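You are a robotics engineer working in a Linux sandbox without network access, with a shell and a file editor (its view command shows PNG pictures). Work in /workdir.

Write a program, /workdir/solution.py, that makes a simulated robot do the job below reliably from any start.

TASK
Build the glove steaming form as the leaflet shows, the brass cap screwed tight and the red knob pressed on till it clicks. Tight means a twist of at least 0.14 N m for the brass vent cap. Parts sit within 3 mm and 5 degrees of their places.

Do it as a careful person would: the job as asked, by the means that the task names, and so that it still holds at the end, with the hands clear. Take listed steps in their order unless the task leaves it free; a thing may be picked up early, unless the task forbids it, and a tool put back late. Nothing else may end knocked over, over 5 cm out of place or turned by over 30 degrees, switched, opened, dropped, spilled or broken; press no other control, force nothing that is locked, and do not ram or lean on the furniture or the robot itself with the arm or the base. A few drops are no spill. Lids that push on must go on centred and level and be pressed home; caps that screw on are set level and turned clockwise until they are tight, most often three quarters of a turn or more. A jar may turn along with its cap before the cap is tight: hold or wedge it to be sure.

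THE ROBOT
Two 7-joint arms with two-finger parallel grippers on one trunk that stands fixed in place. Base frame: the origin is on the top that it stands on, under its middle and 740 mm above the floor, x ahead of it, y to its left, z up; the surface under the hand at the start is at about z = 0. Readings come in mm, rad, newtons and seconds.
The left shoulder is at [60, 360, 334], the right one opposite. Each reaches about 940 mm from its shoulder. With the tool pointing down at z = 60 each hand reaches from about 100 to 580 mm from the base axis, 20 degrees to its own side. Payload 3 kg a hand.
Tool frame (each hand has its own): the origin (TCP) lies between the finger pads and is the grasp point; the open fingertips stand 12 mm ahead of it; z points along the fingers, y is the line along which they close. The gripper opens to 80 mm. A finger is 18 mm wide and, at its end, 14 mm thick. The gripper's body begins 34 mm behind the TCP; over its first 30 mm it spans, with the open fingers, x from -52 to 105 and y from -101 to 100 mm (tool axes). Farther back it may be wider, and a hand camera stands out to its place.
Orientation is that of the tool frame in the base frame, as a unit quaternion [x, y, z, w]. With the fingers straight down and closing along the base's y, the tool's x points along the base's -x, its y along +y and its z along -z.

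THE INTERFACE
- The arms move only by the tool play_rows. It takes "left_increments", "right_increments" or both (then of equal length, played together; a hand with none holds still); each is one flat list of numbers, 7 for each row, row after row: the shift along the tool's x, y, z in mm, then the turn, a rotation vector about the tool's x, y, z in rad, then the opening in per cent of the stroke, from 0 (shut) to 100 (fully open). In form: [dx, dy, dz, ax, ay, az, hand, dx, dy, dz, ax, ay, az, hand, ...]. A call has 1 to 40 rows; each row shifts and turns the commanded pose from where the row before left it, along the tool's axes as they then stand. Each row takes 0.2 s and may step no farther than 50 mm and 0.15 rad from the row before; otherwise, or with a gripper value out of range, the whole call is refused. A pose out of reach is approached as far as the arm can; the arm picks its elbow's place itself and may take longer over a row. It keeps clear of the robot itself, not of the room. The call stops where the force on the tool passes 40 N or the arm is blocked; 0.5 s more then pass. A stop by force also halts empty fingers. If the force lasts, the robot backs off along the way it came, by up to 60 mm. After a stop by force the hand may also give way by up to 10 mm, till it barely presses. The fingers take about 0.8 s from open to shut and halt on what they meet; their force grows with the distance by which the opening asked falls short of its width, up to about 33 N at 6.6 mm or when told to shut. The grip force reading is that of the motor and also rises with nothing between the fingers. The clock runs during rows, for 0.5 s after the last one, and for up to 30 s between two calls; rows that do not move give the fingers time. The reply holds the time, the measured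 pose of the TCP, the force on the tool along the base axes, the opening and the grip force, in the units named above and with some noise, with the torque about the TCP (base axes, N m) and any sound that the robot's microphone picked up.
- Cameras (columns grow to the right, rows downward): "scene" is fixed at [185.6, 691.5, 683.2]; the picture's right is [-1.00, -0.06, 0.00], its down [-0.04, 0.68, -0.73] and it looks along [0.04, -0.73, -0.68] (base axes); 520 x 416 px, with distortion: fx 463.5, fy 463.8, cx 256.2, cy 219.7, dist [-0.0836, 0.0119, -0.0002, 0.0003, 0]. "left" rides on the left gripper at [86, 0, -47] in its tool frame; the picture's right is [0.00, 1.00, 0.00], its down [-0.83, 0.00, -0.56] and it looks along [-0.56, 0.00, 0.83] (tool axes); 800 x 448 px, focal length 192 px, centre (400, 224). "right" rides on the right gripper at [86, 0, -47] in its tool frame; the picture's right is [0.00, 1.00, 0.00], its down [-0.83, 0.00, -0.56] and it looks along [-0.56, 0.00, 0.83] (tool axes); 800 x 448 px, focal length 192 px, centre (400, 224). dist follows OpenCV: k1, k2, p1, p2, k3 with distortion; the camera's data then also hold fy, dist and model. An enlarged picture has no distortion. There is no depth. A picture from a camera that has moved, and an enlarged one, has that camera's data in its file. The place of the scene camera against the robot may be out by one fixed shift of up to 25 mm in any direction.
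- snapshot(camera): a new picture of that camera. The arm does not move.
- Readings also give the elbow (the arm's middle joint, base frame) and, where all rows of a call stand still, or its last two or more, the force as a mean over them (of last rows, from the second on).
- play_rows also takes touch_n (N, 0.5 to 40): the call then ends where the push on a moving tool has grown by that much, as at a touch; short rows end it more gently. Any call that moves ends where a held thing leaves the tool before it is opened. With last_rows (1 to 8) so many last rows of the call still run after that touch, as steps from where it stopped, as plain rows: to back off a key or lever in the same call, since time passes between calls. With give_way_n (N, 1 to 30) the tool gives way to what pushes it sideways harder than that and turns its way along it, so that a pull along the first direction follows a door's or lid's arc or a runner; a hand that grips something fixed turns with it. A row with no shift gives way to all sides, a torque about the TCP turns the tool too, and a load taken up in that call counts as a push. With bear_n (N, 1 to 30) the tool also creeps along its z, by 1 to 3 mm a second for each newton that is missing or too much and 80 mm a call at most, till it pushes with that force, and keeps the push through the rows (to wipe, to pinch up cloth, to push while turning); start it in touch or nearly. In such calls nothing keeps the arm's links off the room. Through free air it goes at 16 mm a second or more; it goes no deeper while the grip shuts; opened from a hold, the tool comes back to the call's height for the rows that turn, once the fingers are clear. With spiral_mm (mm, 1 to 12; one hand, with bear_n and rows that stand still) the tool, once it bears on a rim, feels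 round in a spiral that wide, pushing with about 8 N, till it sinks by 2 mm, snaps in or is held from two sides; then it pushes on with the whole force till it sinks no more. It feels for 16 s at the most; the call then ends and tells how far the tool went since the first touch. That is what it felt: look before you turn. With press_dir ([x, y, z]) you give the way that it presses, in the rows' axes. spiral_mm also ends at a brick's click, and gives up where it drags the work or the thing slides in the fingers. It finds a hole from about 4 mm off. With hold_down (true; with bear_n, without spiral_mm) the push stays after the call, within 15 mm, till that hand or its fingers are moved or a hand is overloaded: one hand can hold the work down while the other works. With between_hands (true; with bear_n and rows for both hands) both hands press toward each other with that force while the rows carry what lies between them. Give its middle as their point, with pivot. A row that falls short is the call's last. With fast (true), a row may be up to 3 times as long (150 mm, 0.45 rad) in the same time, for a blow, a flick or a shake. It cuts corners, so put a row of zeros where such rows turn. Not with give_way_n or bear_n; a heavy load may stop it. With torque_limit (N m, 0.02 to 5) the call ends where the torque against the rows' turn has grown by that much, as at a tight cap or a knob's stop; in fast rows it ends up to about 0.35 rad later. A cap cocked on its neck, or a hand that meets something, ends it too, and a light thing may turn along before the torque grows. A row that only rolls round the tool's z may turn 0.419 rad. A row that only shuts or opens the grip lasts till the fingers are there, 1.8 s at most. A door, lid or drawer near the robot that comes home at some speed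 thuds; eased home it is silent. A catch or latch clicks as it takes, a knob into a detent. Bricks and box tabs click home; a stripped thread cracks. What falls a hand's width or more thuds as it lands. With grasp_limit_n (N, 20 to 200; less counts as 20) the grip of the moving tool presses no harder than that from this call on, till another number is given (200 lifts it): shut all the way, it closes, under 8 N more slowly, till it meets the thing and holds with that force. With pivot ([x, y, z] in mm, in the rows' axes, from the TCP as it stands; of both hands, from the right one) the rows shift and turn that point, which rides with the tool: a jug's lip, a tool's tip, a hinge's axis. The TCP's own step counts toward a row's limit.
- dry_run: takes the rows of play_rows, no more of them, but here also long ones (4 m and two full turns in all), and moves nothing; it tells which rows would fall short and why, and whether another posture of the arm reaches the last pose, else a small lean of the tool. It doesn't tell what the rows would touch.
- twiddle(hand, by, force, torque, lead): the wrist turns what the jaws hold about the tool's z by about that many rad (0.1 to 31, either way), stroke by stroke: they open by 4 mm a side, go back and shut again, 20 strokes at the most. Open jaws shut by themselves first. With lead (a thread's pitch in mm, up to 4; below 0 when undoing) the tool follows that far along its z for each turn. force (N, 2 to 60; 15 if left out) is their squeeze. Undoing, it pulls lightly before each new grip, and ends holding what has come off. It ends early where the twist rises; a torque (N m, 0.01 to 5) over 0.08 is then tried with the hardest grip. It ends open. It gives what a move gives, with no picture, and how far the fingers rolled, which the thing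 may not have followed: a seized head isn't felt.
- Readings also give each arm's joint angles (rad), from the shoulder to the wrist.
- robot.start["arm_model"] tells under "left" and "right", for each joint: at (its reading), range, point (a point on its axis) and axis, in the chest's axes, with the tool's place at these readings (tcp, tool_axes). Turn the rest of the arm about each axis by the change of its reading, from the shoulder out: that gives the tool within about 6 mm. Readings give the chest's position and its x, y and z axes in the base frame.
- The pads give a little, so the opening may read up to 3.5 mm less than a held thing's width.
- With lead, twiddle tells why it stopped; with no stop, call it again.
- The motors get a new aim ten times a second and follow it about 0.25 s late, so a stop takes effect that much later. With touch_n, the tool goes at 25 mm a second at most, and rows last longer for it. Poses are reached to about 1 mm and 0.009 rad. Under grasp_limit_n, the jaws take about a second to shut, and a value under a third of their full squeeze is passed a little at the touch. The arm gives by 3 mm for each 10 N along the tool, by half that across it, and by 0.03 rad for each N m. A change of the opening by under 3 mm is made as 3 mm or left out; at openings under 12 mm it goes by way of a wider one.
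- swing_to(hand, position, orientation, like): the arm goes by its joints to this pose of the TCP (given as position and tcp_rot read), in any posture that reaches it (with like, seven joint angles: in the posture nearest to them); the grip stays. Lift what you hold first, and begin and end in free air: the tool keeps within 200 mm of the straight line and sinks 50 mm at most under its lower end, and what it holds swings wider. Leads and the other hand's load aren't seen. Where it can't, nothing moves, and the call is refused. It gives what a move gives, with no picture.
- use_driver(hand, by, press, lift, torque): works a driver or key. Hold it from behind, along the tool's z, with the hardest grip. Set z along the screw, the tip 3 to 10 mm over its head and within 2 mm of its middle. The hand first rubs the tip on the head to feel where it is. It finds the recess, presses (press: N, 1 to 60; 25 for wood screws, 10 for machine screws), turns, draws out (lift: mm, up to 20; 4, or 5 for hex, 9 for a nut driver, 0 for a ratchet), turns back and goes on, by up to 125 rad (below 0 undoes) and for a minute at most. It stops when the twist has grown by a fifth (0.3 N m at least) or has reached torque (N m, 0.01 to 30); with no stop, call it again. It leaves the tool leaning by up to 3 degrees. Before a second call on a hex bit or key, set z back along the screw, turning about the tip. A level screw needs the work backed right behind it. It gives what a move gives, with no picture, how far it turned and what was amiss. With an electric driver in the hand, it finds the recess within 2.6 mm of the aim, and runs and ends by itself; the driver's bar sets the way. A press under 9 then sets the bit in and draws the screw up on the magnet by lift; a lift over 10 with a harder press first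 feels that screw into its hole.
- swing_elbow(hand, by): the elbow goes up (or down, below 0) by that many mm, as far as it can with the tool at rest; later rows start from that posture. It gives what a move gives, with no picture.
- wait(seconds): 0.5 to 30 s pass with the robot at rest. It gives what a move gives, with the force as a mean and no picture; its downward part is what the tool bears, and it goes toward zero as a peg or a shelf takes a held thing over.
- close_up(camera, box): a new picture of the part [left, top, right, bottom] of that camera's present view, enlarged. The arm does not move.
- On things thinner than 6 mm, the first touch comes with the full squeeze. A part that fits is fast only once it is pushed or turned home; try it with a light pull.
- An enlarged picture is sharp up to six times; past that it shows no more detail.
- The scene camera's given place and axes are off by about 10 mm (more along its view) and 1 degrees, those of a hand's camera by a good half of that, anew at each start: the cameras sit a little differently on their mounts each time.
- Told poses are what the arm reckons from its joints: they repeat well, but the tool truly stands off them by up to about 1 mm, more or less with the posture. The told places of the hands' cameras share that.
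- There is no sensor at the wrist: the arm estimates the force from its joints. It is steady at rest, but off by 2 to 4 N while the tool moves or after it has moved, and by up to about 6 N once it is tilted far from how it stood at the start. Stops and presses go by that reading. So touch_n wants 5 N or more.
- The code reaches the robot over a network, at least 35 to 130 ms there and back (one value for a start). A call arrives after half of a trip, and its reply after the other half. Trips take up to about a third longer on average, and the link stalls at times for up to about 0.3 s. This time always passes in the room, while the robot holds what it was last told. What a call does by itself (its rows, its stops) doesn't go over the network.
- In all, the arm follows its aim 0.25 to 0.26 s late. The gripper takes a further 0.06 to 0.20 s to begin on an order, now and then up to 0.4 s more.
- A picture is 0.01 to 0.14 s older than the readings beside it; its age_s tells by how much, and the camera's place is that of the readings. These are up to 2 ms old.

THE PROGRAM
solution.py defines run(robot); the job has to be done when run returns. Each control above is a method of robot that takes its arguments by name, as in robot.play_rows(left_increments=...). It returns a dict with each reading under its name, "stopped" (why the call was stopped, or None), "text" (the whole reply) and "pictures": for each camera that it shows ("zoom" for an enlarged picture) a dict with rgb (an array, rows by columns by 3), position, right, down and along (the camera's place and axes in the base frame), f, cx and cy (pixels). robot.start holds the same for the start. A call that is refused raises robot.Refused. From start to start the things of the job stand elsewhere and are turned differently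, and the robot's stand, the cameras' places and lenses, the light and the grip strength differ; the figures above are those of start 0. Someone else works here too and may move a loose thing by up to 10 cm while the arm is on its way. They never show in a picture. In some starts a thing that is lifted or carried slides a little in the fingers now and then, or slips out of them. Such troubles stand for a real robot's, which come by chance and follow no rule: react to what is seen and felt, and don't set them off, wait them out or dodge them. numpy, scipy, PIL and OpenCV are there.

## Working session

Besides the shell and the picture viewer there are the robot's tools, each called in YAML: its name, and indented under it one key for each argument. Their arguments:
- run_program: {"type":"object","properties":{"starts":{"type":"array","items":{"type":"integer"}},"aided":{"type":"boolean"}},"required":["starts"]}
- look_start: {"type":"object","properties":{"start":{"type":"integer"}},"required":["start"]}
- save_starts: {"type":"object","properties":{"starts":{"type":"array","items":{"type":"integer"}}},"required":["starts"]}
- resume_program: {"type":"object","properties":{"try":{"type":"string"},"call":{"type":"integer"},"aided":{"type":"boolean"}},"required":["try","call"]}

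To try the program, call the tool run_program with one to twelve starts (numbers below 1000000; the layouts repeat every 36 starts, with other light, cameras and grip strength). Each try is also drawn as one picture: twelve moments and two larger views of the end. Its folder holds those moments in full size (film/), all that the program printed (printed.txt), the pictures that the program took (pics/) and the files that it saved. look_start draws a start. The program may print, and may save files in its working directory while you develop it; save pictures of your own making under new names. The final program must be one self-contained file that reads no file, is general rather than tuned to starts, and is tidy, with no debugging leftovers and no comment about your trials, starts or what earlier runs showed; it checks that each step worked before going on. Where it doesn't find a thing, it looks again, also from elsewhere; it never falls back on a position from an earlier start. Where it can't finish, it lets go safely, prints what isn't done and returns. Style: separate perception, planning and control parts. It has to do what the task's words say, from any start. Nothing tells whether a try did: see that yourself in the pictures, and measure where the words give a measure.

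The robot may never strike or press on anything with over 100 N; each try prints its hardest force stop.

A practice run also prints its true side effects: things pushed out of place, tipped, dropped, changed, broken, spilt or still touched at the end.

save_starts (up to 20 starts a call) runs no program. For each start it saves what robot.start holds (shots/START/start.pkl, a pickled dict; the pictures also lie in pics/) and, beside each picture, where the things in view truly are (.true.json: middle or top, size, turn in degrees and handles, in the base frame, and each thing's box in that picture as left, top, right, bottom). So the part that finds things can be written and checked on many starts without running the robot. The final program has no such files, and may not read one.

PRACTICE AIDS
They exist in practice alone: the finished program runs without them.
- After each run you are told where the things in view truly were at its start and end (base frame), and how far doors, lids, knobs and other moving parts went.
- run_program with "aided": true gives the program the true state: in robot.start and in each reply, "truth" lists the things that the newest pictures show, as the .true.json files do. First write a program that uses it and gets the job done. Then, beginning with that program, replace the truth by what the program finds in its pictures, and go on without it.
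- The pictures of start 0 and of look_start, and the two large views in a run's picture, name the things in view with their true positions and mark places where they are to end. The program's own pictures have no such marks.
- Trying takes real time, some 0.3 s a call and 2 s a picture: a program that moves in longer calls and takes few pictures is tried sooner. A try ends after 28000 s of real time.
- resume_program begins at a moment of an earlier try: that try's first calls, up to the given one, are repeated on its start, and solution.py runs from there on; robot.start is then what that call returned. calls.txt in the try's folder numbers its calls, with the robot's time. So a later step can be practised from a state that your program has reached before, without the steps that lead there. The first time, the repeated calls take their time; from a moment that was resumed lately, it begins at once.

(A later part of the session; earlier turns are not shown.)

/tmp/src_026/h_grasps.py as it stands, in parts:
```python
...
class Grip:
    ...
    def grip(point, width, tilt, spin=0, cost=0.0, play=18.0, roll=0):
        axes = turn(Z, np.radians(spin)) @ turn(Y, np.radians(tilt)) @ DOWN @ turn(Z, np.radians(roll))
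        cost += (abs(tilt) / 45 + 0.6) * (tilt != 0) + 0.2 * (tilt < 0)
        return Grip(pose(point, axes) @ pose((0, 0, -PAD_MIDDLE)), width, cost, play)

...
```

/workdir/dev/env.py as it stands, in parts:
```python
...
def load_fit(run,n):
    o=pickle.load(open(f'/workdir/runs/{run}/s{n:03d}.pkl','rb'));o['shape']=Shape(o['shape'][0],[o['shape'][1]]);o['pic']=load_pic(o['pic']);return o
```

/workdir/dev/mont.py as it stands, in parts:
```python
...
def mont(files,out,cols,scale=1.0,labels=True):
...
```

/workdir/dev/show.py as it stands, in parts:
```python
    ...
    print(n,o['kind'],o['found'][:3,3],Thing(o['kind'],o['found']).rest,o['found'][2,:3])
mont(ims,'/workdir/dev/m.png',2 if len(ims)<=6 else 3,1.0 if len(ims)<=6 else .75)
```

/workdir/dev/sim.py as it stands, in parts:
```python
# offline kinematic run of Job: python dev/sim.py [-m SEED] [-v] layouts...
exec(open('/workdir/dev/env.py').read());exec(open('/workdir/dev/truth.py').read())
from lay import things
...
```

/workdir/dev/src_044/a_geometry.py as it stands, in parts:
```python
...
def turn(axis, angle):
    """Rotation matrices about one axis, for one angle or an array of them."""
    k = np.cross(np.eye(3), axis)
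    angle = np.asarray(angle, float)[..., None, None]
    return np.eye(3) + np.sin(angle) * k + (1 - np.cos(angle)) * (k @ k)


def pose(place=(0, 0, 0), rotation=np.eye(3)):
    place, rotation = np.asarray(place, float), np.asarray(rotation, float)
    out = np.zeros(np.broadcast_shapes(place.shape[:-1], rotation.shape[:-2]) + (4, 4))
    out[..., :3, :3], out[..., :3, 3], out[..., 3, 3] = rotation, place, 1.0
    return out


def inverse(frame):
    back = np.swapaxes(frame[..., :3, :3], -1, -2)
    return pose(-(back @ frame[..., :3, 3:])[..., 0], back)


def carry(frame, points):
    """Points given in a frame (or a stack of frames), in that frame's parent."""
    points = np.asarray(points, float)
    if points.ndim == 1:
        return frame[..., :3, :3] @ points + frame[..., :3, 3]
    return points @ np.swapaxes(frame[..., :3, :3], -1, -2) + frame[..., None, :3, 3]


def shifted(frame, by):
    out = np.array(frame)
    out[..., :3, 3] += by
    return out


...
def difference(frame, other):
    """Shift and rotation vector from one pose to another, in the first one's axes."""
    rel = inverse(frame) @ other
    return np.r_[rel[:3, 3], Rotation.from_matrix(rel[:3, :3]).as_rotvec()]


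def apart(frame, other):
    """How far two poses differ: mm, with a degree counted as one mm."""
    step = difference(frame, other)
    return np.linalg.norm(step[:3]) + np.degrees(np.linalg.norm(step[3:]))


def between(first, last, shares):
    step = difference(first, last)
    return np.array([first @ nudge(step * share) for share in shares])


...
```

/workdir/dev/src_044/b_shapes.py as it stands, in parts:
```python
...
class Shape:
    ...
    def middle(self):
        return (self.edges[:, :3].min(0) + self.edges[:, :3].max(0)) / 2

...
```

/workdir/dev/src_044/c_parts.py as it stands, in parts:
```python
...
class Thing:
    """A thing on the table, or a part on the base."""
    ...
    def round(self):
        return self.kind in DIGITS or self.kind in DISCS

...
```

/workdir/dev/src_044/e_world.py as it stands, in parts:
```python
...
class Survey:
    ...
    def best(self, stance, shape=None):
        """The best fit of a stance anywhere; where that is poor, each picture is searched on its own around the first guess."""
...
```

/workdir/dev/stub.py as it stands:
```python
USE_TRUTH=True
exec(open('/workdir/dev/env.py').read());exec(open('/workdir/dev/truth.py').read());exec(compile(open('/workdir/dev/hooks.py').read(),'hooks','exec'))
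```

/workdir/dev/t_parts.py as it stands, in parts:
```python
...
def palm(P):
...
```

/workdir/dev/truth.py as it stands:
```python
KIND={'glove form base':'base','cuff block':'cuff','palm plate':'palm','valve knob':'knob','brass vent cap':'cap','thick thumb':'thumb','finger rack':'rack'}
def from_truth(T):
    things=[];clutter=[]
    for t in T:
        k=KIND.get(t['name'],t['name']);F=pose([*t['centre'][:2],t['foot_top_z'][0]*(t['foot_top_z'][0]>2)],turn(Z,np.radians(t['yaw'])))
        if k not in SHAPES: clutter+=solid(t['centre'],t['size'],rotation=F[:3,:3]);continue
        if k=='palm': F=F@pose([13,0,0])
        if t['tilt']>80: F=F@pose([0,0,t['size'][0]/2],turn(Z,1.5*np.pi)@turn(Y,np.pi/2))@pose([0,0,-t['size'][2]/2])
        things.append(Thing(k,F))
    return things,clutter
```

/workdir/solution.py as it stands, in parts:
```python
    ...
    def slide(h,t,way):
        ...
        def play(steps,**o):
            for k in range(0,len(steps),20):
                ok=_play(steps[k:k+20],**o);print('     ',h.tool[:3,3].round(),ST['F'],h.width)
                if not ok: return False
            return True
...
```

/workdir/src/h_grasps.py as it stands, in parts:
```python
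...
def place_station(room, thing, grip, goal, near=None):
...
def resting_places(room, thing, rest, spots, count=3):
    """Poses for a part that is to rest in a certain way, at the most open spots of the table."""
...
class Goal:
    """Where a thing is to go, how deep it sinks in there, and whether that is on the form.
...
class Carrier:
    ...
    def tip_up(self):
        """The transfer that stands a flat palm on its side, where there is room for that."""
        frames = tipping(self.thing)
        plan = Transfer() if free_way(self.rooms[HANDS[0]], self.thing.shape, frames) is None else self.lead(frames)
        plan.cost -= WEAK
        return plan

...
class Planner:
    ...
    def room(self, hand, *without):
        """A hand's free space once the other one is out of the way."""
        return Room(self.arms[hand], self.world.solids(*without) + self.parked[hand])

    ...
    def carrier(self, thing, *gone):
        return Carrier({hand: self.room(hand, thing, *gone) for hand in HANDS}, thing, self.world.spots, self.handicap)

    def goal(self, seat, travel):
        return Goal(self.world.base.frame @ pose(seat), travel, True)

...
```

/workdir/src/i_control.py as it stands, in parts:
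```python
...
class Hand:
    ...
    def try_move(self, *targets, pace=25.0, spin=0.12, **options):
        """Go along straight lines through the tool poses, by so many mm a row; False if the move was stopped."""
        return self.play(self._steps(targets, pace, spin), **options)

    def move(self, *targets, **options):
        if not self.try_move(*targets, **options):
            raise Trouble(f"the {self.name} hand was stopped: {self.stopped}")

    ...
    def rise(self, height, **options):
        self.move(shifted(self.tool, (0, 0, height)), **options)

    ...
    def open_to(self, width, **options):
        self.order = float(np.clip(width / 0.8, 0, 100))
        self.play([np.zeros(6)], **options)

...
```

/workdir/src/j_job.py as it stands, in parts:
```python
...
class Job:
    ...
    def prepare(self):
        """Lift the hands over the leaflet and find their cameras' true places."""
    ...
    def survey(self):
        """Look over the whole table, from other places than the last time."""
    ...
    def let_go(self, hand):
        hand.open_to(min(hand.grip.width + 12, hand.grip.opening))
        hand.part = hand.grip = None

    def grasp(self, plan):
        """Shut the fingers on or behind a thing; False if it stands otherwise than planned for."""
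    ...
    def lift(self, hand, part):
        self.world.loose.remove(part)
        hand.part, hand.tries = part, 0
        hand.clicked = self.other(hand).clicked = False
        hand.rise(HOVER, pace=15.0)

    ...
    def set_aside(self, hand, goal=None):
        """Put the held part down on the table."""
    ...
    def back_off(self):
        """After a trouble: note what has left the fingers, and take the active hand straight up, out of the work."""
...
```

run_program:
  starts: [51,116,38,62]
  aided: true

```text
start 51: the program ran to its end; ended at 591 s after 303 calls; force stops 0; side effects: none; picture: runs/045_start51/film.png
truly, at the start (base frame, mm): glove form base middle [261.0, -157.0, 49.0], turned 16.0 degrees; cuff block middle [161.0, 10.0, 23.0], turned -89.0 degrees; palm plate middle [346.0, 110.0, 41.0], turned -99.0 degrees; medium finger middle [338.0, -476.0, 46.0], turned -62.0 degrees; long finger middle [254.0, -317.0, 53.0], turned -62.0 degrees; medium finger middle [296.0, -396.0, 46.0], turned -62.0 degrees; short finger middle [248.0, -615.0, 31.0], turned -39.0 degrees; thick thumb middle [453.0, -262.0, 11.0], turned -87.0 degrees; brass vent cap middle [176.0, -365.0, 8.0], turned 137.0 degrees; finger rack middle [296.0, -396.0, 11.0], turned -62.0 degrees; leaflet middle [577.0, 158.0, 133.0], turned -91.0 degrees; banded glove pair middle [590.0, -529.0, 30.0], turned -86.0 degrees; banded glove pair middle [591.0, -530.0, 10.0], turned -84.0 degrees; banded glove pair middle [582.0, -685.0, 30.0], turned -91.0 degrees; banded glove pair middle [577.0, -678.0, 10.0], turned -97.0 degrees
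truly, at the end (base frame, mm): glove form base middle [261.0, -157.0, 49.0], turned 16.0 degrees; cuff block middle [161.0, 10.0, 23.0], turned -89.0 degrees; palm plate middle [268.0, 113.0, 12.0], turned 44.0 degrees; long finger middle [254.0, -317.0, 53.0], turned -62.0 degrees; medium finger middle [296.0, -396.0, 46.0], turned -62.0 degrees; thick thumb middle [453.0, -262.0, 11.0], turned -87.0 degrees; brass vent cap middle [176.0, -365.0, 8.0], turned 137.0 degrees; leaflet middle [577.0, 158.0, 133.0], turned -91.0 degrees
the palm did not come between the fingers / the palm did not come between the fingers / the palm did not come between the fingers

start 116: the program ran to its end; ended at 343 s after 204 calls; force stops 0; side effects: none; picture: runs/045_start116/film.png
truly, at the start (base frame, mm): glove form base middle [164.0, 114.0, 49.0], turned 85.0 degrees; cuff block middle [251.0, -150.0, 23.0], turned 86.0 degrees; palm plate middle [385.0, 69.0, 41.0], turned -138.0 degrees; medium finger middle [267.0, -412.0, 46.0], turned -96.0 degrees; long finger middle [285.0, -233.0, 53.0], turned -96.0 degrees; medium finger middle [276.0, -323.0, 46.0], turned -96.0 degrees; short finger middle [361.0, -98.0, 31.0], turned 31.0 degrees; thick thumb middle [498.0, -198.0, 11.0], turned -73.0 degrees; valve knob middle [94.0, -234.0, 9.0], turned -77.0 degrees; brass vent cap middle [123.0, -61.0, 8.0], turned -176.0 degrees; leaflet middle [555.0, 227.0, 133.0], turned -87.0 degrees; banded glove pair middle [590.0, -329.0, 30.0], turned -86.0 degrees; banded glove pair middle [582.0, -485.0, 30.0], turned -91.0 degrees; banded glove pair middle [591.0, -330.0, 10.0], turned -84.0 degrees; banded glove pair middle [577.0, -478.0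, 10.0], turned -97.0 degrees; finger rack middle [276.0, -323.0, 11.0], turned -96.0 degrees
truly, at the end (base frame, mm): glove form base middle [164.0, 114.0, 49.0], turned 85.0 degrees; cuff block middle [251.0, -150.0, 23.0], turned 86.0 degrees; palm plate middle [300.0, 348.0, 41.0], turned 90.0 degrees; medium finger middle [267.0, -412.0, 46.0], turned -96.0 degrees; long finger middle [285.0, -233.0, 53.0], turned -96.0 degrees; medium finger middle [276.0, -323.0, 46.0], turned -96.0 degrees; short finger middle [361.0, -98.0, 31.0], turned 31.0 degrees; thick thumb middle [498.0, -198.0, 11.0], turned -73.0 degrees; valve knob middle [94.0, -234.0, 9.0], turned -77.0 degrees; brass vent cap middle [123.0, -61.0, 8.0], turned -176.0 degrees; leaflet middle [555.0, 227.0, 133.0], turned -87.0 degrees
the right arm was stopped: stopped (right hand): the held th / the left hand was stopped: stopped in row 4 (left hand): the

start 38: the program ran to its end; ended at 474 s after 282 calls; force stops 0; side effects: none; picture: runs/045_start38/film.png
truly, at the start (base frame, mm): glove form base middle [346.0, 234.0, 49.0], turned 85.0 degrees; cuff block middle [341.0, -9.0, 23.0], turned -116.0 degrees; palm plate middle [135.0, 65.0, 41.0], turned 7.0 degrees; medium finger middle [360.0, -340.0, 46.0], turned -89.0 degrees; long finger middle [356.0, -160.0, 53.0], turned -89.0 degrees; medium finger middle [358.0, -250.0, 46.0], turned -89.0 degrees; short finger middle [411.0, -90.0, 31.0], turned 45.0 degrees; thick thumb middle [258.0, -157.0, 11.0], turned 45.0 degrees; valve knob middle [262.0, -256.0, 9.0], turned 103.0 degrees; brass vent cap middle [502.0, -70.0, 8.0], turned 139.0 degrees; banded glove pair middle [590.0, -329.0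, 30.0], turned -86.0 degrees; banded glove pair middle [591.0, -330.0, 10.0], turned -84.0 degrees; leaflet middle [576.0, 361.0, 133.0], turned -96.0 degrees; banded glove pair middle [582.0, -485.0, 30.0], turned -91.0 degrees; finger rack middle [358.0, -250.0, 11.0], turned -89.0 degrees; banded glove pair middle [577.0, -478.0, 10.0], turned -97.0 degrees
truly, at the end (base frame, mm): glove form base middle [346.0, 234.0, 49.0], turned 85.0 degrees; cuff block middle [379.0, 20.0, 23.0], turned 0.0 degrees; palm plate middle [243.0, -48.0, 12.0], turned 57.0 degrees; medium finger middle [360.0, -340.0, 46.0], turned -89.0 degrees; long finger middle [356.0, -160.0, 53.0], turned -89.0 degrees; medium finger middle [358.0, -250.0, 46.0], turned -89.0 degrees; short finger middle [411.0, -90.0, 31.0], turned 45.0 degrees; thick thumb middle [258.0, -157.0, 11.0], turned 45.0 degrees; valve knob middle [262.0, -256.0, 9.0], turned 103.0 degrees; brass vent cap middle [502.0, -70.0, 8.0], turned 139.0 degrees; finger rack middle [358.0, -250.0, 11.0], turned -89.0 degrees
the palm did not go the whole way / the palm did not go the whole way / the palm did not come between the fingers

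start 62: the program ran to its end; ended at 98 s after 77 calls; force stops 0; side effects: none; picture: runs/045_start62/film.png
truly, at the start (base frame, mm): glove form base middle [187.0, 9.0, 49.0], turned 91.0 degrees; cuff block middle [370.0, 179.0, 23.0], turned -97.0 degrees; palm plate middle [208.0, 202.0, 41.0], turned -50.0 degrees; medium finger middle [309.0, -285.0, 46.0], turned -104.0 degrees; long finger middle [352.0, -111.0, 53.0], turned -104.0 degrees; medium finger middle [330.0, -198.0, 46.0], turned -104.0 degrees; short finger middle [96.0, -127.0, 31.0], turned 129.0 degrees; thick thumb middle [178.0, -274.0, 11.0], turned -121.0 degrees; valve knob middle [411.0, -42.0, 9.0], turned -23.0 degrees; brass vent cap middle [374.0, 31.0, 8.0], turned -111.0 degrees; leaflet middle [516.0, 258.0, 133.0], turned -89.0 degrees; banded glove pair middle [590.0, -329.0, 30.0], turned -86.0 degrees; finger rack middle [330.0, -198.0, 11.0], turned -104.0 degrees; banded glove pair middle [591.0, -331.0, 10.0], turned -84.0 degrees; banded glove pair middle [582.0, -486.0, 30.0], turned -91.0 degrees
truly, at the end (base frame, mm): glove form base middle [187.0, 9.0, 49.0], turned 91.0 degrees; cuff block middle [370.0, 179.0, 23.0], turned -97.0 degrees; palm plate middle [272.0, -429.0, 12.0], turned 1.0 degrees; medium finger middle [309.0, -285.0, 46.0], turned -104.0 degrees; long finger middle [352.0, -111.0, 53.0], turned -104.0 degrees; medium finger middle [330.0, -198.0, 46.0], turned -104.0 degrees; short finger middle [96.0, -127.0, 31.0], turned 129.0 degrees; thick thumb middle [178.0, -274.0, 11.0], turned -121.0 degrees; valve knob middle [411.0, -42.0, 9.0], turned -23.0 degrees; brass vent cap middle [374.0, 31.0, 8.0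], turned -111.0 degrees; finger rack middle [330.0, -198.0, 11.0], turned -104.0 degrees
EXC
```

```bash
cd /workdir; for s in 51 116 38; do echo "## $s"; grep -v "calibrate\| survey\|  REF\|  OFF" runs/045_start$s/log.txt | sed 's/t=[0-9]*\.\.//; s/cpu [0-9.]* //; s/  */ /g' | cut -c1-100 | head -70; done; tail -8 runs/045_start62/log.txt
```

```text
## 51
PALM upright [345. 110. 42.]
23 plan == palm left tilt 0 cost 2.2 final True
 #1 loose 0.6 0.2 0.1 0.0 0.0 0.0 s0.88 n91
55 grasp True w=24.1
WEIGHT [-0.4 -0.9 -2.8]
 SURVEY missing [] ['palm e56']
PALM flat back [300. 118. 12.]
98 plan == palm flat back right tilt -90 cost 9.6 final False
 #2 loose 0.5 1.2 0.0 -0.0 -0.0 0.8 s0.53 n49
133 grasp False w=79.9
PALM flat back [301. 119. 12.]
133 plan == palm flat back right tilt -90 cost 9.6 final False
 #3 loose -0.2 -0.3 0.0 -0.0 -0.0 -0.1 s0.58 n53
173 grasp True w=0.0
 [338. 118. 16.] [0.8, 1.4, 0.1] 0.0
 [298. 119. 16.] [0.6, -0.7, 0.8] 0.0
 [284. 118. 16.] [1.2, -0.6, -0.2] 0.0
 [289. 118. 16.] [-0.4, 0.3, -0.7] 0.0
 [289. 118. 16.] [-0.4, 0.0, -0.6] 0.0
 [289. 118. 76.] [0.3, -0.3, -1.8] 0.0
187 slide 
 SURVEY missing ['short finger'] ['palm e56']
PALM flat back [213. 110. 12.]
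201 plan == palm flat back right tilt -83 cost 3.3 final False
 #4 loose 0.3 1.3 -0.1 -0.0 0.0 0.2 s0.67 n60
Trying again: the palm did not come between the fingers
 SURVEY missing [] ['palm e56']
PALM flat back [215. 122. 13.]
273 plan == palm flat back right tilt 84 cost 7.0 final False
 #5 loose -0.3 0.3 0.1 0.0 0.0 -0.0 s0.41 n51
Trying again: the palm did not come between the fingers
 SURVEY missing [] ['palm e56']
PALM flat back [216. 128. 12.]
344 plan == palm flat back right tilt -90 cost 12.0 final False
 #6 loose 0.1 1.3 -0.0 0.0 -0.0 1.0 s0.54 n54
386 grasp False w=79.9
PALM flat back [216. 129. 12.]
386 plan == palm flat back right tilt -90 cost 12.5 final False
 #7 loose 0.8 -0.3 0.0 0.0 0.0 -0.7 s0.65 n68
430 grasp True w=0.0
 [206. 129. 16.] [-1.3, -0.2, 0.9] 0.0
 [216. 129. 16.] [-0.7, -0.3, -0.3] 0.0
 [211. 129. 16.] [-1.6, -0.1, -0.6] 0.0
 [211. 129. 16.] [-1.3, 0.0, -0.5] 0.0
 [210. 129. 76.] [-0.7, 0.1, -1.3] 0.0
439 slide 
 SURVEY missing [] ['palm e56']
PALM flat back [255. 134. 12.]
456 plan == palm flat back right tilt -90 cost 10.2 final False
 #8 loose 0.2 0.1 -0.0 -0.0 -0.0 -0.7 s0.68 n110
511 grasp True w=0.0
 [255. 169. 17.] [-1.8, 0.7, -0.2] 0.0
 [255. 159. 16.] [-1.2, 1.6, 1.2] 0.0
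 [255. 163. 16.] [-1.1, -0.1, -0.1] 0.0
 [255. 164. 16.] [-0.9, 0.0, -0.2] 0.0
 [255. 164. 77.] [-0.4, 0.0, 0.4] 0.0
520 slide 
 SURVEY missing [] ['palm e56']
PALM flat back [269. 102. 12.]
535 plan == palm flat back right tilt -77 cost 5.8 final False
 #9 loose -0.4 -0.0 -0.0 -0.0 0.0 -0.3 s0.56 n51
Trying again: the palm did not come between the fingers
## 116
PALM upright [385. 70. 42.]
24 plan == palm right tilt 0 cost 0.6 final True
 #1 loose 0.7 -0.8 -0.1 0.0 -0.0 -0.2 s0.89 n93
52 grasp True w=24.1
WEIGHT [ 0.5 -1.2 -2.3]
 t=58 r [354. 36. 113.] F=[-0.8, -0.8, -0.3] w=0.0 heard=None stopped (right hand): the held thing l
Trying again: the right arm was stopped: stopped (right hand): the held thing left the tool; the com
 SURVEY missing ['cap'] []
PALM upright [355. 43. 42.]
77 plan == palm right tilt 0 cost 1.2 final True
 #2 loose -0.0 -0.2 -0.0 0.0 -0.0 0.1 s0.71 n75
116 grasp True w=24.1
WEIGHT [-0.8 0.7 -4. ]
 SURVEY missing [] ['palm e56']
PALM flat back [331. 52. 12.]
146 plan == palm flat back left tilt 90 cost 15.5 final False
 #3 loose -0.1 0.8 0.1 0.0 -0.0 -1.0 s0.68 n77
190 grasp True w=19.1
 t=192 l [282. 45. 51.] F=[0.0, 0.9, 1.6] w=0.0 heard=None stopped in row 4 (left hand): the held th
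Trying again: the left hand was stopped: stopped in row 4 (left hand): the held thing left the tool;
 SURVEY missing [] ['palm e56']
PALM flat back [351. 42. 12.]
213 plan == palm flat back right tilt 90 cost 14.9 final False
 #4 loose -0.4 -0.9 -0.1 -0.0 0.0 -1.3 s0.64 n74
248 grasp False w=79.9
PALM flat back [351. 41. 12.]
248 plan == palm flat back right tilt 90 cost 15.0 final False
 #5 loose 0.3 0.1 0.0 -0.0 0.0 -0.0 s0.64 n74
287 grasp True w=20.1
WEIGHT [ 0.1 -0.1 -2.6]
 #6 held 0.1 0.2 -0.1 0.6 0.1 0.3 s0.66 n54
 #7 held -0.3 -0.1 0.2 -0.1 0.3 -0.1 s0.70 n59
 #8 held -0.1 -0.0 0.0 -0.0 0.1 -0.1 s0.67 n56
304 lower proud 0.4
307 set_aside 
PALM lying [339. 20. 53.]
307 plan == palm lying right tilt -37 cost 3.3 final True
 #9 loose 0.1 -0.4 -0.1 -0.0 -0.0 -1.0 s0.70 n45
321 grasp True w=24.1
WEIGHT [-0.9 0.5 -4.3]
 #10 held -0.6 -0.1 0.9 -0.2 0.6 0.3 s0.70 n45
 #11 held 0.5 0.0 -0.6 -0.3 -0.5 0.0 s0.55 n36
 #12 held -0.0 0.0 0.2 -0.1 0.1 -0.1 s0.70 n44
340 lower proud -1.3
342 set_aside 
## 38
PALM upright [134. 65. 42.]
23 plan == palm right tilt 0 cost 0.5 final True
 #1 loose 0.8 -0.4 0.2 0.0 0.0 -0.0 s0.94 n116
52 grasp True w=24.0
WEIGHT [ 0.7 -0.3 -3.6]
 SURVEY missing [] ['palm e56']
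PALM flat back [187. 65. 12.]
81 plan == palm flat back right tilt 90 cost 7.5 final False
 #2 loose 0.8 0.8 -0.1 0.0 0.0 0.4 s0.71 n82
132 grasp True w=19.1
 t=136 r [147. 60. 42.] F=[-0.5, -0.2, -1.0] w=0.0 heard=None stopped in row 15 (right hand): the he
 [147. 60. 42.] [-0.5, -0.2, -1.0] 0.0
 [147. 60. 42.] [-0.7, 0.0, -0.7] 29.0
 [147. 60. 102.] [0.9, -0.4, -0.7] 29.0
Trying again: the palm did not go the whole way
 SURVEY missing [] ['palm e56']
PALM flat back [212. 58. 12.]
152 plan == palm flat back right tilt 90 cost 5.9 final False
 #3 loose 0.4 0.7 0.0 0.0 -0.0 1.4 s0.51 n59
194 grasp False w=80.1
PALM flat back [213. 59. 12.]
194 plan == palm flat back right tilt 90 cost 5.0 final False
 #4 loose 0.3 0.1 -0.0 0.0 -0.0 -0.1 s0.57 n65
205 grasp True w=20.7
 [178. 47. 51.] [-0.6, -0.3, -1.0] 19.8
 t=214 r [201. 50. 78.] F=[0.2, -1.4, 0.2] w=0.0 heard=None stopped in row 19 (right hand): the held
 [201. 50. 78.] [0.2, -1.4, 0.2] 0.0
 [201. 50. 78.] [0.4, -1.7, 0.0] 29.0
 [201. 49. 138.] [0.3, 0.1, 1.2] 29.0
Trying again: the palm did not go the whole way
 SURVEY missing [] ['palm e56']
PALM flat back [257. 54. 12.]
232 plan == palm flat back right tilt -90 cost 10.1 final False
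 #5 loose -0.2 0.2 -0.0 -0.0 -0.0 -0.4 s0.74 n63
278 grasp True w=0.0
 [277. 91. 16.] [1.5, -1.3, -1.5] 0.0
 [258. 58. 16.] [1.6, -0.5, -0.6] 0.0
 [249. 44. 16.] [0.4, -0.6, -2.0] 0.0
 [252. 48. 16.] [-0.1, -1.1, -1.8] 0.0
 [252. 48. 16.] [0.0, -1.3, -1.7] 0.0
 [252. 48. 76.] [-0.5, -1.0, -0.7] 0.0
293 slide 
 SURVEY missing [] ['palm e56']
PALM flat back [222. -28. 12.]
307 plan == palm flat back right tilt -90 cost 8.9 final False
 #6 loose -0.1 0.8 0.1 -0.0 0.0 0.1 s0.69 n73
361 grasp True w=0.0
 [209. -4. 15.] [1.0, -1.0, -0.4] 0.0
 [214. -13. 16.] [0.6, -0.6, 1.1] 0.0
 [211. -9. 16.] [1.3, -0.8, 0.1] 0.0
 [211. -9. 16.] [1.5, -0.7, 0.2] 0.0
 [212. -9. 76.] [-0.5, -0.4, -0.8] 0.0
371 slide 
 SURVEY missing [] ['palm e56']
PALM flat back [249. -62. 12.]
389 plan == cuff left tilt 0 cost 0.1 final False
 #7 loose 0.2 0.4 -0.1 0.0 -0.0 0.1 s0.95 n98
434 grasp True w=32.6
WEIGHT [ 0. -2.5 -2. ]
 #8 held 0.1 0.5 -0.5 0.0 0.1 0.1 s0.92 n96
 #9 held -0.0 0.0 0.0 0.0 0.1 -0.0 s0.89 n93
 #10 held 0.0 -0.0 -0.0 -0.1 0.1 0.0 s0.91 n95
451 lower proud 0.3
453 set_aside 
PALM flat back [249. -62. 12.]
453 plan == palm flat back left tilt -77 cost 2.6 final False
 #11 loose -0.2 1.9 -0.1 -0.0 -0.0 1.2 s0.61 n55
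458 grasp False w=79.6
PALM flat back [249. -60. 12.]
458 plan == palm flat back left tilt -77 cost 2.6 final False
    if not job.grasp(plan): continue
           ~~~~~~~~~^^^^^^
  File "hooks", line 29, in g
  File "/workdir/src/j_job.py", line 141, in grasp
    hand, thing, grip, planned = self.hands[plan.hand], plan.thing, plan.grip, plan.thing.frame
                                 ~~~~~~~~~~^^^^^^^^^^^
KeyError: None
```

```bash
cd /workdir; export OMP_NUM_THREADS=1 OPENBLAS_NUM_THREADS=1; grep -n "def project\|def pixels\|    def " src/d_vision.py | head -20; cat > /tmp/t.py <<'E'
exec(open('/workdir/dev/env.py').read())
ims=[]
for run,n in(('044_start51',80),('044_start51',72),('045_start38',2),('045_start116',5)):
    o=load_fit(run,n);p=o['pic'];F=o['found'];up=np.sign(F[2,1]);S=7
    xs,zs=np.meshgrid(np.arange(-75,-15,1/S),np.arange(55,-8,-1/S))
    P=carry(inverse(p.frame)@F,np.stack([xs,0*xs+12*up,zs],-1).reshape(-1,3));px=(P[:,:2]/P[:,2:]*p.focal+p.centre).reshape(*xs.shape,2).astype(np.float32)
    im=cv2.remap(p.rgb[...,::-1].astype(np.uint8),px[...,0],px[...,1],cv2.INTER_CUBIC)
    for x in range(-70,-15,10):
        for z in range(0,55,10): cv2.circle(im,(int((x+75)*S),int((55-z)*S)),2,(0,0,255),-1)
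    c=carry(inverse(F),p.frame[:3,3]);cv2.putText(im,f"cam {c.round()}",(4,16),0,.5,(0,255,255),1);ims.append(im)
mont(ims,'/workdir/dev/m.png',2)
E
python /tmp/t.py
```

```text
19:    def __init__(self, shot, place, mount, near=()):
31:    def eye(self):
35:    def mount(self):
38:    def blurred(self, blur):
44:    def project(self, points):
48:    def across(self, points, tangents):
54:    def shows(self, pixels, border=3):
60:    def scale(self, point):
64:    def on_level(self, pixels, height):
70:    def cover(self, solids):
157:    def __init__(self, frame, share=0.0, count=0):
161:    def merit(self):
```

View /workdir/dev/m.png

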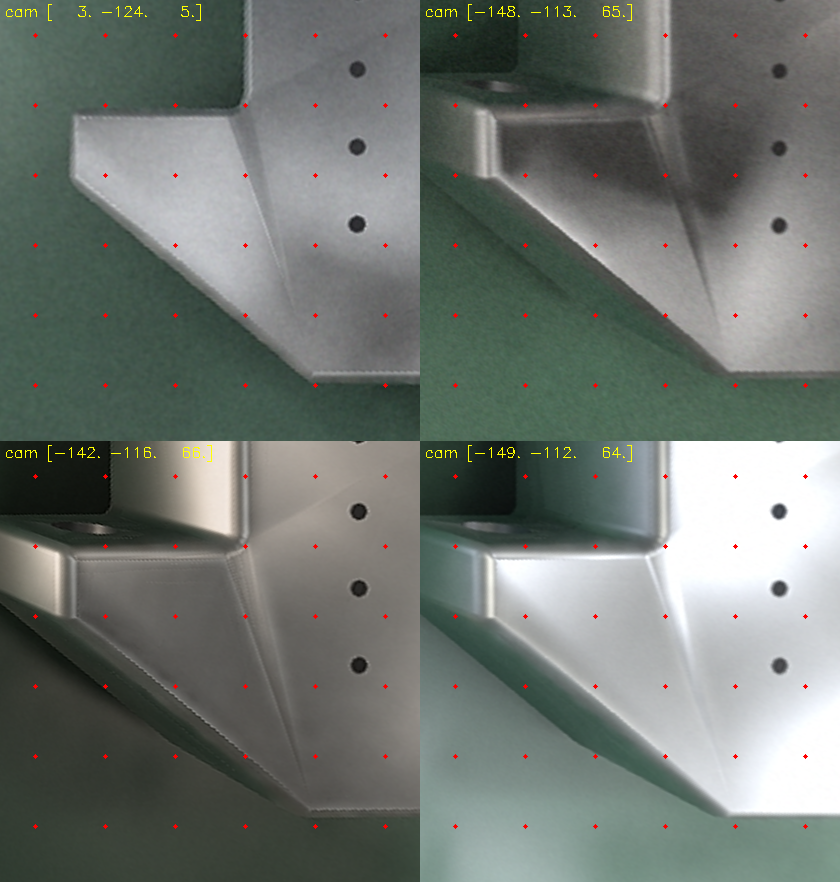

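```bash
cd /workdir; export OMP_NUM_THREADS=1 OPENBLAS_NUM_THREADS=1; cat > dev/p_tip.py <<'E'
exec(open('/workdir/dev/stub.py').read())
for r in('flat','flat back'): GRIPS['palm',r]=[GRIPS['palm',r][0],GRIPS['palm',r][2]]
def _run(robot):
    n=int(os.getcwd().split('start')[-1]);R=np.random.default_rng(n)
    job=Job(robot);job.prepare();job.survey();w=job.world;P=job.planner
    kind,seat,travel=STEPS[3];palm=lambda:[t for t in w.loose if t.kind=='palm'][0]
    part=palm()
    for _ in range(3):
        plan=P.plan(part,seat,travel)
        if job.grasp(plan): break
    h=job.active;job.lift(h,part);best=(np.inf,)
    for F in resting_places(P.room(h.name),part,'upright',w.spots):
        for s,r in((1,'flat'),(-1,'flat back')):
            t=Thing('palm',F@pose(-s*53*Y)@RESTS['palm'][r]);c=P.carrier(t).tip_up().cost
            if c<best[0]:
                st=place_station(P.room(h.name),part,h.grip,Goal(F),h.joints)
                if st.cost<6: best=(c,st,s)
    c,st,s=best;print('PLACE',c);job.travel(h,st.joints)
    F=st.part@pose(14*Z,turn(X,.6*s));h.move(shifted(F@h.grip.tool,25*Z),F@h.grip.tool,pace=6.)
    h.part=h.grip=None;h.open_to(80);h.rise(100,pace=8.);w.fallen.add('palm');job.lost=True;tips=0
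    for it in range(16):
        try:
            if job.lost: job.survey()
            part=palm();print('PALM',part.rest,part.middle.round())
            if 'flat' not in part.rest or tips>5: return
            plan=P.carrier(part).tip_up()
            if not plan.hand: plan=P.plan(part,seat,travel)
            print('cost',round(plan.cost,1))
            if not job.grasp(plan): continue
            h=job.active;P.tried.clear()
            if plan.goal.way is None: job.lift(h,plan.thing);job.set_aside(h,plan.goal);continue
            if not h.grip.width: job.slide(h,plan.thing,plan.goal.way);continue
            T=part.frame@plan.goal.way@h.grip.tool;T0=h.tool;tips+=1
            ok=h.play([difference(a,b) for k in range(9) for a,b in zip(*(lambda m:(m[:-1],m[1:]))(between(T0 if not k else T[k-1],T[k],np.linspace(0,1,2))))],fast=True) if tips%2 else h.play([difference(a,b) for a,b in zip(*(lambda m:(m[:-1],m[1:]))(part.frame@pose((39,-10.8*np.sign(part.frame[2,1]),0))@pose(rotation=turn(Z,-np.sign(part.frame[2,1])*np.linspace(0,np.pi/2,13)))@pose((-39,10.8*np.sign(part.frame[2,1]),0))@h.grip.tool))])
            print('TIP',tips,ok,h.width,ST['F'],round(float(np.degrees(np.linalg.norm(difference(T0,h.tool)[3:])))),round(apart(T[-1],h.tool),1))
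            if ok and tips<6:
                h.try_move(*T[-2::-1],T0,pace=14.)
            job.let_go(h);h.rise(HOVER);job.lost=True
        except Trouble as e: print('Trying again:',e);job.lost=True;job.back_off()
E
cp dev/p_tip.py solution.py; python -c "
exec(open('/workdir/solution.py').read())"
```

```text
(no output)
```

run_program:
  starts: [51,38,62]
  aided: true

```text
start 51: the program ran to its end; ended at 1143 s after 608 calls; force stops 0; side effects: none; picture: runs/046_start51/film.png
truly, at the start (base frame, mm): glove form base middle [261.0, -157.0, 49.0], turned 16.0 degrees; cuff block middle [161.0, 10.0, 23.0], turned -89.0 degrees; palm plate middle [346.0, 110.0, 41.0], turned -99.0 degrees; medium finger middle [338.0, -476.0, 46.0], turned -62.0 degrees; long finger middle [254.0, -317.0, 53.0], turned -62.0 degrees; medium finger middle [296.0, -396.0, 46.0], turned -62.0 degrees; short finger middle [248.0, -615.0, 31.0], turned -39.0 degrees; thick thumb middle [453.0, -262.0, 11.0], turned -87.0 degrees; brass vent cap middle [176.0, -365.0, 8.0], turned 137.0 degrees; finger rack middle [296.0, -396.0, 11.0], turned -62.0 degrees; leaflet middle [577.0, 158.0, 133.0], turned -91.0 degrees; banded glove pair middle [590.0, -529.0, 30.0], turned -86.0 degrees; banded glove pair middle [591.0, -530.0, 10.0], turned -84.0 degrees; banded glove pair middle [582.0, -685.0, 30.0], turned -91.0 degrees; banded glove pair middle [577.0, -678.0, 10.0], turned -97.0 degrees
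truly, at the end (base frame, mm): glove form base middle [261.0, -157.0, 49.0], turned 16.0 degrees; cuff block middle [161.0, 10.0, 23.0], turned -89.0 degrees; palm plate middle [366.0, 102.0, 12.0], turned -123.0 degrees; medium finger middle [338.0, -476.0, 46.0], turned -62.0 degrees; long finger middle [254.0, -317.0, 53.0], turned -62.0 degrees; medium finger middle [296.0, -396.0, 46.0], turned -62.0 degrees; short finger middle [248.0, -615.0, 31.0], turned -39.0 degrees; thick thumb middle [453.0, -262.0, 11.0], turned -87.0 degrees; valve knob middle [152.0, -582.0, 9.0], turned 28.0 degrees; brass vent cap middle [176.0, -365.0, 8.0], turned 137.0 degrees; leaflet middle [577.0, 158.0, 133.0], turned -91.0 degrees
something is in the way to the palm / the palm did not come between the fingers

start 38: the program ran to its end; ended at 309 s after 186 calls; force stops 0; side effects: none; picture: runs/046_start38/film.png
truly, at the start (base frame, mm): glove form base middle [346.0, 234.0, 49.0], turned 85.0 degrees; cuff block middle [341.0, -9.0, 23.0], turned -116.0 degrees; palm plate middle [135.0, 65.0, 41.0], turned 7.0 degrees; medium finger middle [360.0, -340.0, 46.0], turned -89.0 degrees; long finger middle [356.0, -160.0, 53.0], turned -89.0 degrees; medium finger middle [358.0, -250.0, 46.0], turned -89.0 degrees; short finger middle [411.0, -90.0, 31.0], turned 45.0 degrees; thick thumb middle [258.0, -157.0, 11.0], turned 45.0 degrees; valve knob middle [262.0, -256.0, 9.0], turned 103.0 degrees; brass vent cap middle [502.0, -70.0, 8.0], turned 139.0 degrees; banded glove pair middle [590.0, -329.0, 30.0], turned -86.0 degrees; banded glove pair middle [591.0, -330.0, 10.0], turned -84.0 degrees; leaflet middle [576.0, 361.0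, 133.0], turned -96.0 degrees; banded glove pair middle [582.0, -485.0, 30.0], turned -91.0 degrees; finger rack middle [358.0, -250.0, 11.0], turned -89.0 degrees; banded glove pair middle [577.0, -478.0, 10.0], turned -97.0 degrees
truly, at the end (base frame, mm): glove form base middle [346.0, 234.0, 49.0], turned 85.0 degrees; cuff block middle [341.0, -9.0, 23.0], turned -116.0 degrees; palm plate middle [463.0, -270.0, 12.0], turned 156.0 degrees; medium finger middle [363.0, -340.0, 46.0], turned -95.0 degrees; long finger middle [379.0, -161.0, 53.0], turned -95.0 degrees; medium finger middle [371.0, -251.0, 46.0], turned -108.0 degrees; short finger middle [411.0, -90.0, 31.0], turned 45.0 degrees; valve knob middle [262.0, -256.0, 9.0], turned 103.0 degrees; brass vent cap middle [502.0, -70.0, 8.0], turned 139.0 degrees
EXC
the right arm was stopped: stopped (right hand): the held th

start 62: the program ran to its end; ended at 57 s after 41 calls; force stops 0; side effects: gf palm is still touched; picture: runs/046_start62/film.png
truly, at the start (base frame, mm): glove form base middle [187.0, 9.0, 49.0], turned 91.0 degrees; cuff block middle [370.0, 179.0, 23.0], turned -97.0 degrees; palm plate middle [208.0, 202.0, 41.0], turned -50.0 degrees; medium finger middle [309.0, -285.0, 46.0], turned -104.0 degrees; long finger middle [352.0, -111.0, 53.0], turned -104.0 degrees; medium finger middle [330.0, -198.0, 46.0], turned -104.0 degrees; short finger middle [96.0, -127.0, 31.0], turned 129.0 degrees; thick thumb middle [178.0, -274.0, 11.0], turned -121.0 degrees; valve knob middle [411.0, -42.0, 9.0], turned -23.0 degrees; brass vent cap middle [374.0, 31.0, 8.0], turned -111.0 degrees; leaflet middle [516.0, 258.0, 133.0], turned -89.0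 degrees; banded glove pair middle [590.0, -329.0, 30.0], turned -86.0 degrees; finger rack middle [330.0, -198.0, 11.0], turned -104.0 degrees; banded glove pair middle [591.0, -331.0, 10.0], turned -84.0 degrees; banded glove pair middle [582.0, -486.0, 30.0], turned -91.0 degrees
truly, at the end (base frame, mm): glove form base middle [187.0, 9.0, 49.0], turned 91.0 degrees; cuff block middle [370.0, 179.0, 23.0], turned -97.0 degrees; palm plate middle [208.0, 201.0, 101.0], turned -50.0 degrees; long finger middle [352.0, -111.0, 53.0], turned -104.0 degrees; medium finger middle [330.0, -198.0, 46.0], turned -104.0 degrees; short finger middle [96.0, -127.0, 31.0], turned 129.0 degrees; thick thumb middle [178.0, -274.0, 11.0], turned -121.0 degrees; leaflet middle [516.0, 258.0, 133.0], turned -89.0 degrees; finger rack middle [330.0, -198.0, 11.0], turned -104.0 degrees
EXC
```

```bash
cd /workdir; for s in 51 38 62; do echo "## $s"; grep  "TIP\|PALM\|cost\|grasp\|Trying\|PLACE\|Error" runs/046_start$s/log.txt | sed 's/t=[0-9]*\.\.//; s/cpu [0-9.]* //; s/  */ /g; s/PALM flat back/P/; s/PALM flat/P/; s/grasp //' | cut -c1-70 | tr '\n' '|'; echo; done
```

```text
## 51
22 plan == palm left tilt 0 cost 2.2 final True|51 True w=24.1|PLACE 1.836855511702213|P [288. 88. 11.]|cost 3.0|135 False w=79.9|P [290. 87. 11.]|cost 3.1|144 True w=20.1|TIP 1 True 19.5 [0.9, 1.1, 6.7] 90 2.9|P [316. 75. 12.]|170 plan == palm flat right tilt -90 cost 9.0 final False|cost 9.0|219 True w=0.0|P [292. 113. 11.]|cost 2.1|296 True w=19.1|TIP 2 False 0.0 [-0.6, -0.3, -0.9] 13 203.4|P [326. 73. 12.]|312 plan == palm flat right tilt -90 cost 8.3 final False|cost 8.3|363 True w=0.0|P [365. 71. 12.]|388 plan == palm flat right tilt 90 cost 8.4 final False|cost 8.4|440 True w=0.0|P [393.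 104. 12.]|463 plan == palm flat right tilt -90 cost 10.5 final False|cost 10.5|513 True w=0.0|P [375. 192. 12.]|cost 2.8|585 True w=18.5|TIP 3 False 0.0 [-2.5, 0.4, -1.1] 16 195.1|P [385. 171. 12.]|cost 2.2|Trying again: something is in the way to the palm|P [387. 171. 12.]|cost 4.2|718 True w=20.1|TIP 4 True 19.8 [0.3, -1.4, 0.9] 90 1.9|P [379. 163. 12.]|743 plan == palm flat right tilt -90 cost 9.8 final False|cost 9.8|794 True w=0.0|P [355. 245. 12.]|824 plan == palm flat right tilt -90 cost 10.2 final False|cost 10.2|870 False w=79.9|P [354. 245. 12.]|870 plan == palm flat right tilt -90 cost 9.1 final False|cost 9.1|906 True w=0.0|P [351. 154. 12.]|cost 2.5|Trying again: the palm did not come between the fingers|P [365. 136. 12.]|1014 plan == palm flat right tilt -90 cost 8.6 final False|cost 8.6|1065 True w=0.0|P [379. 168. 12.]|cost 1.7|1136 True w=20.1|TIP 5 True 18.2 [-1.2, -2.8, 12.5] 90 5.0|
## 38
22 plan == palm right tilt 0 cost 0.5 final True|48 True w=24.0|PLACE 4.330466201706443|P [227. 27. 12.]|91 plan == palm flat back right tilt 90 cost 10.1 final False|cost 10.1|140 True w=0.0|P [257. -1. 12.]|cost 3.3|211 True w=20.2|TIP 1 True 18.9 [-1.3, -1.4, 4.4] 90 3.1|P [238. -5. 12.]|241 plan == palm flat back right tilt 90 cost 16.0 final False|cost 16.0|287 True w=20.0|Trying again: the right arm was stopped: stopped (right hand): the hel|P [ 463. -271. 12.]|cost inf| if not job.grasp(plan): continue| File "/workdir/src/j_job.py", line 141, in grasp|KeyError: None|
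## 62
26 plan == palm right tilt 0 cost 1.8 final True|55 True w=24.2| c,st,s=best;print('PLACE',c);job.travel(h,st.joints)|ValueError: not enough values to unpack (expected 3, got 1)|
```

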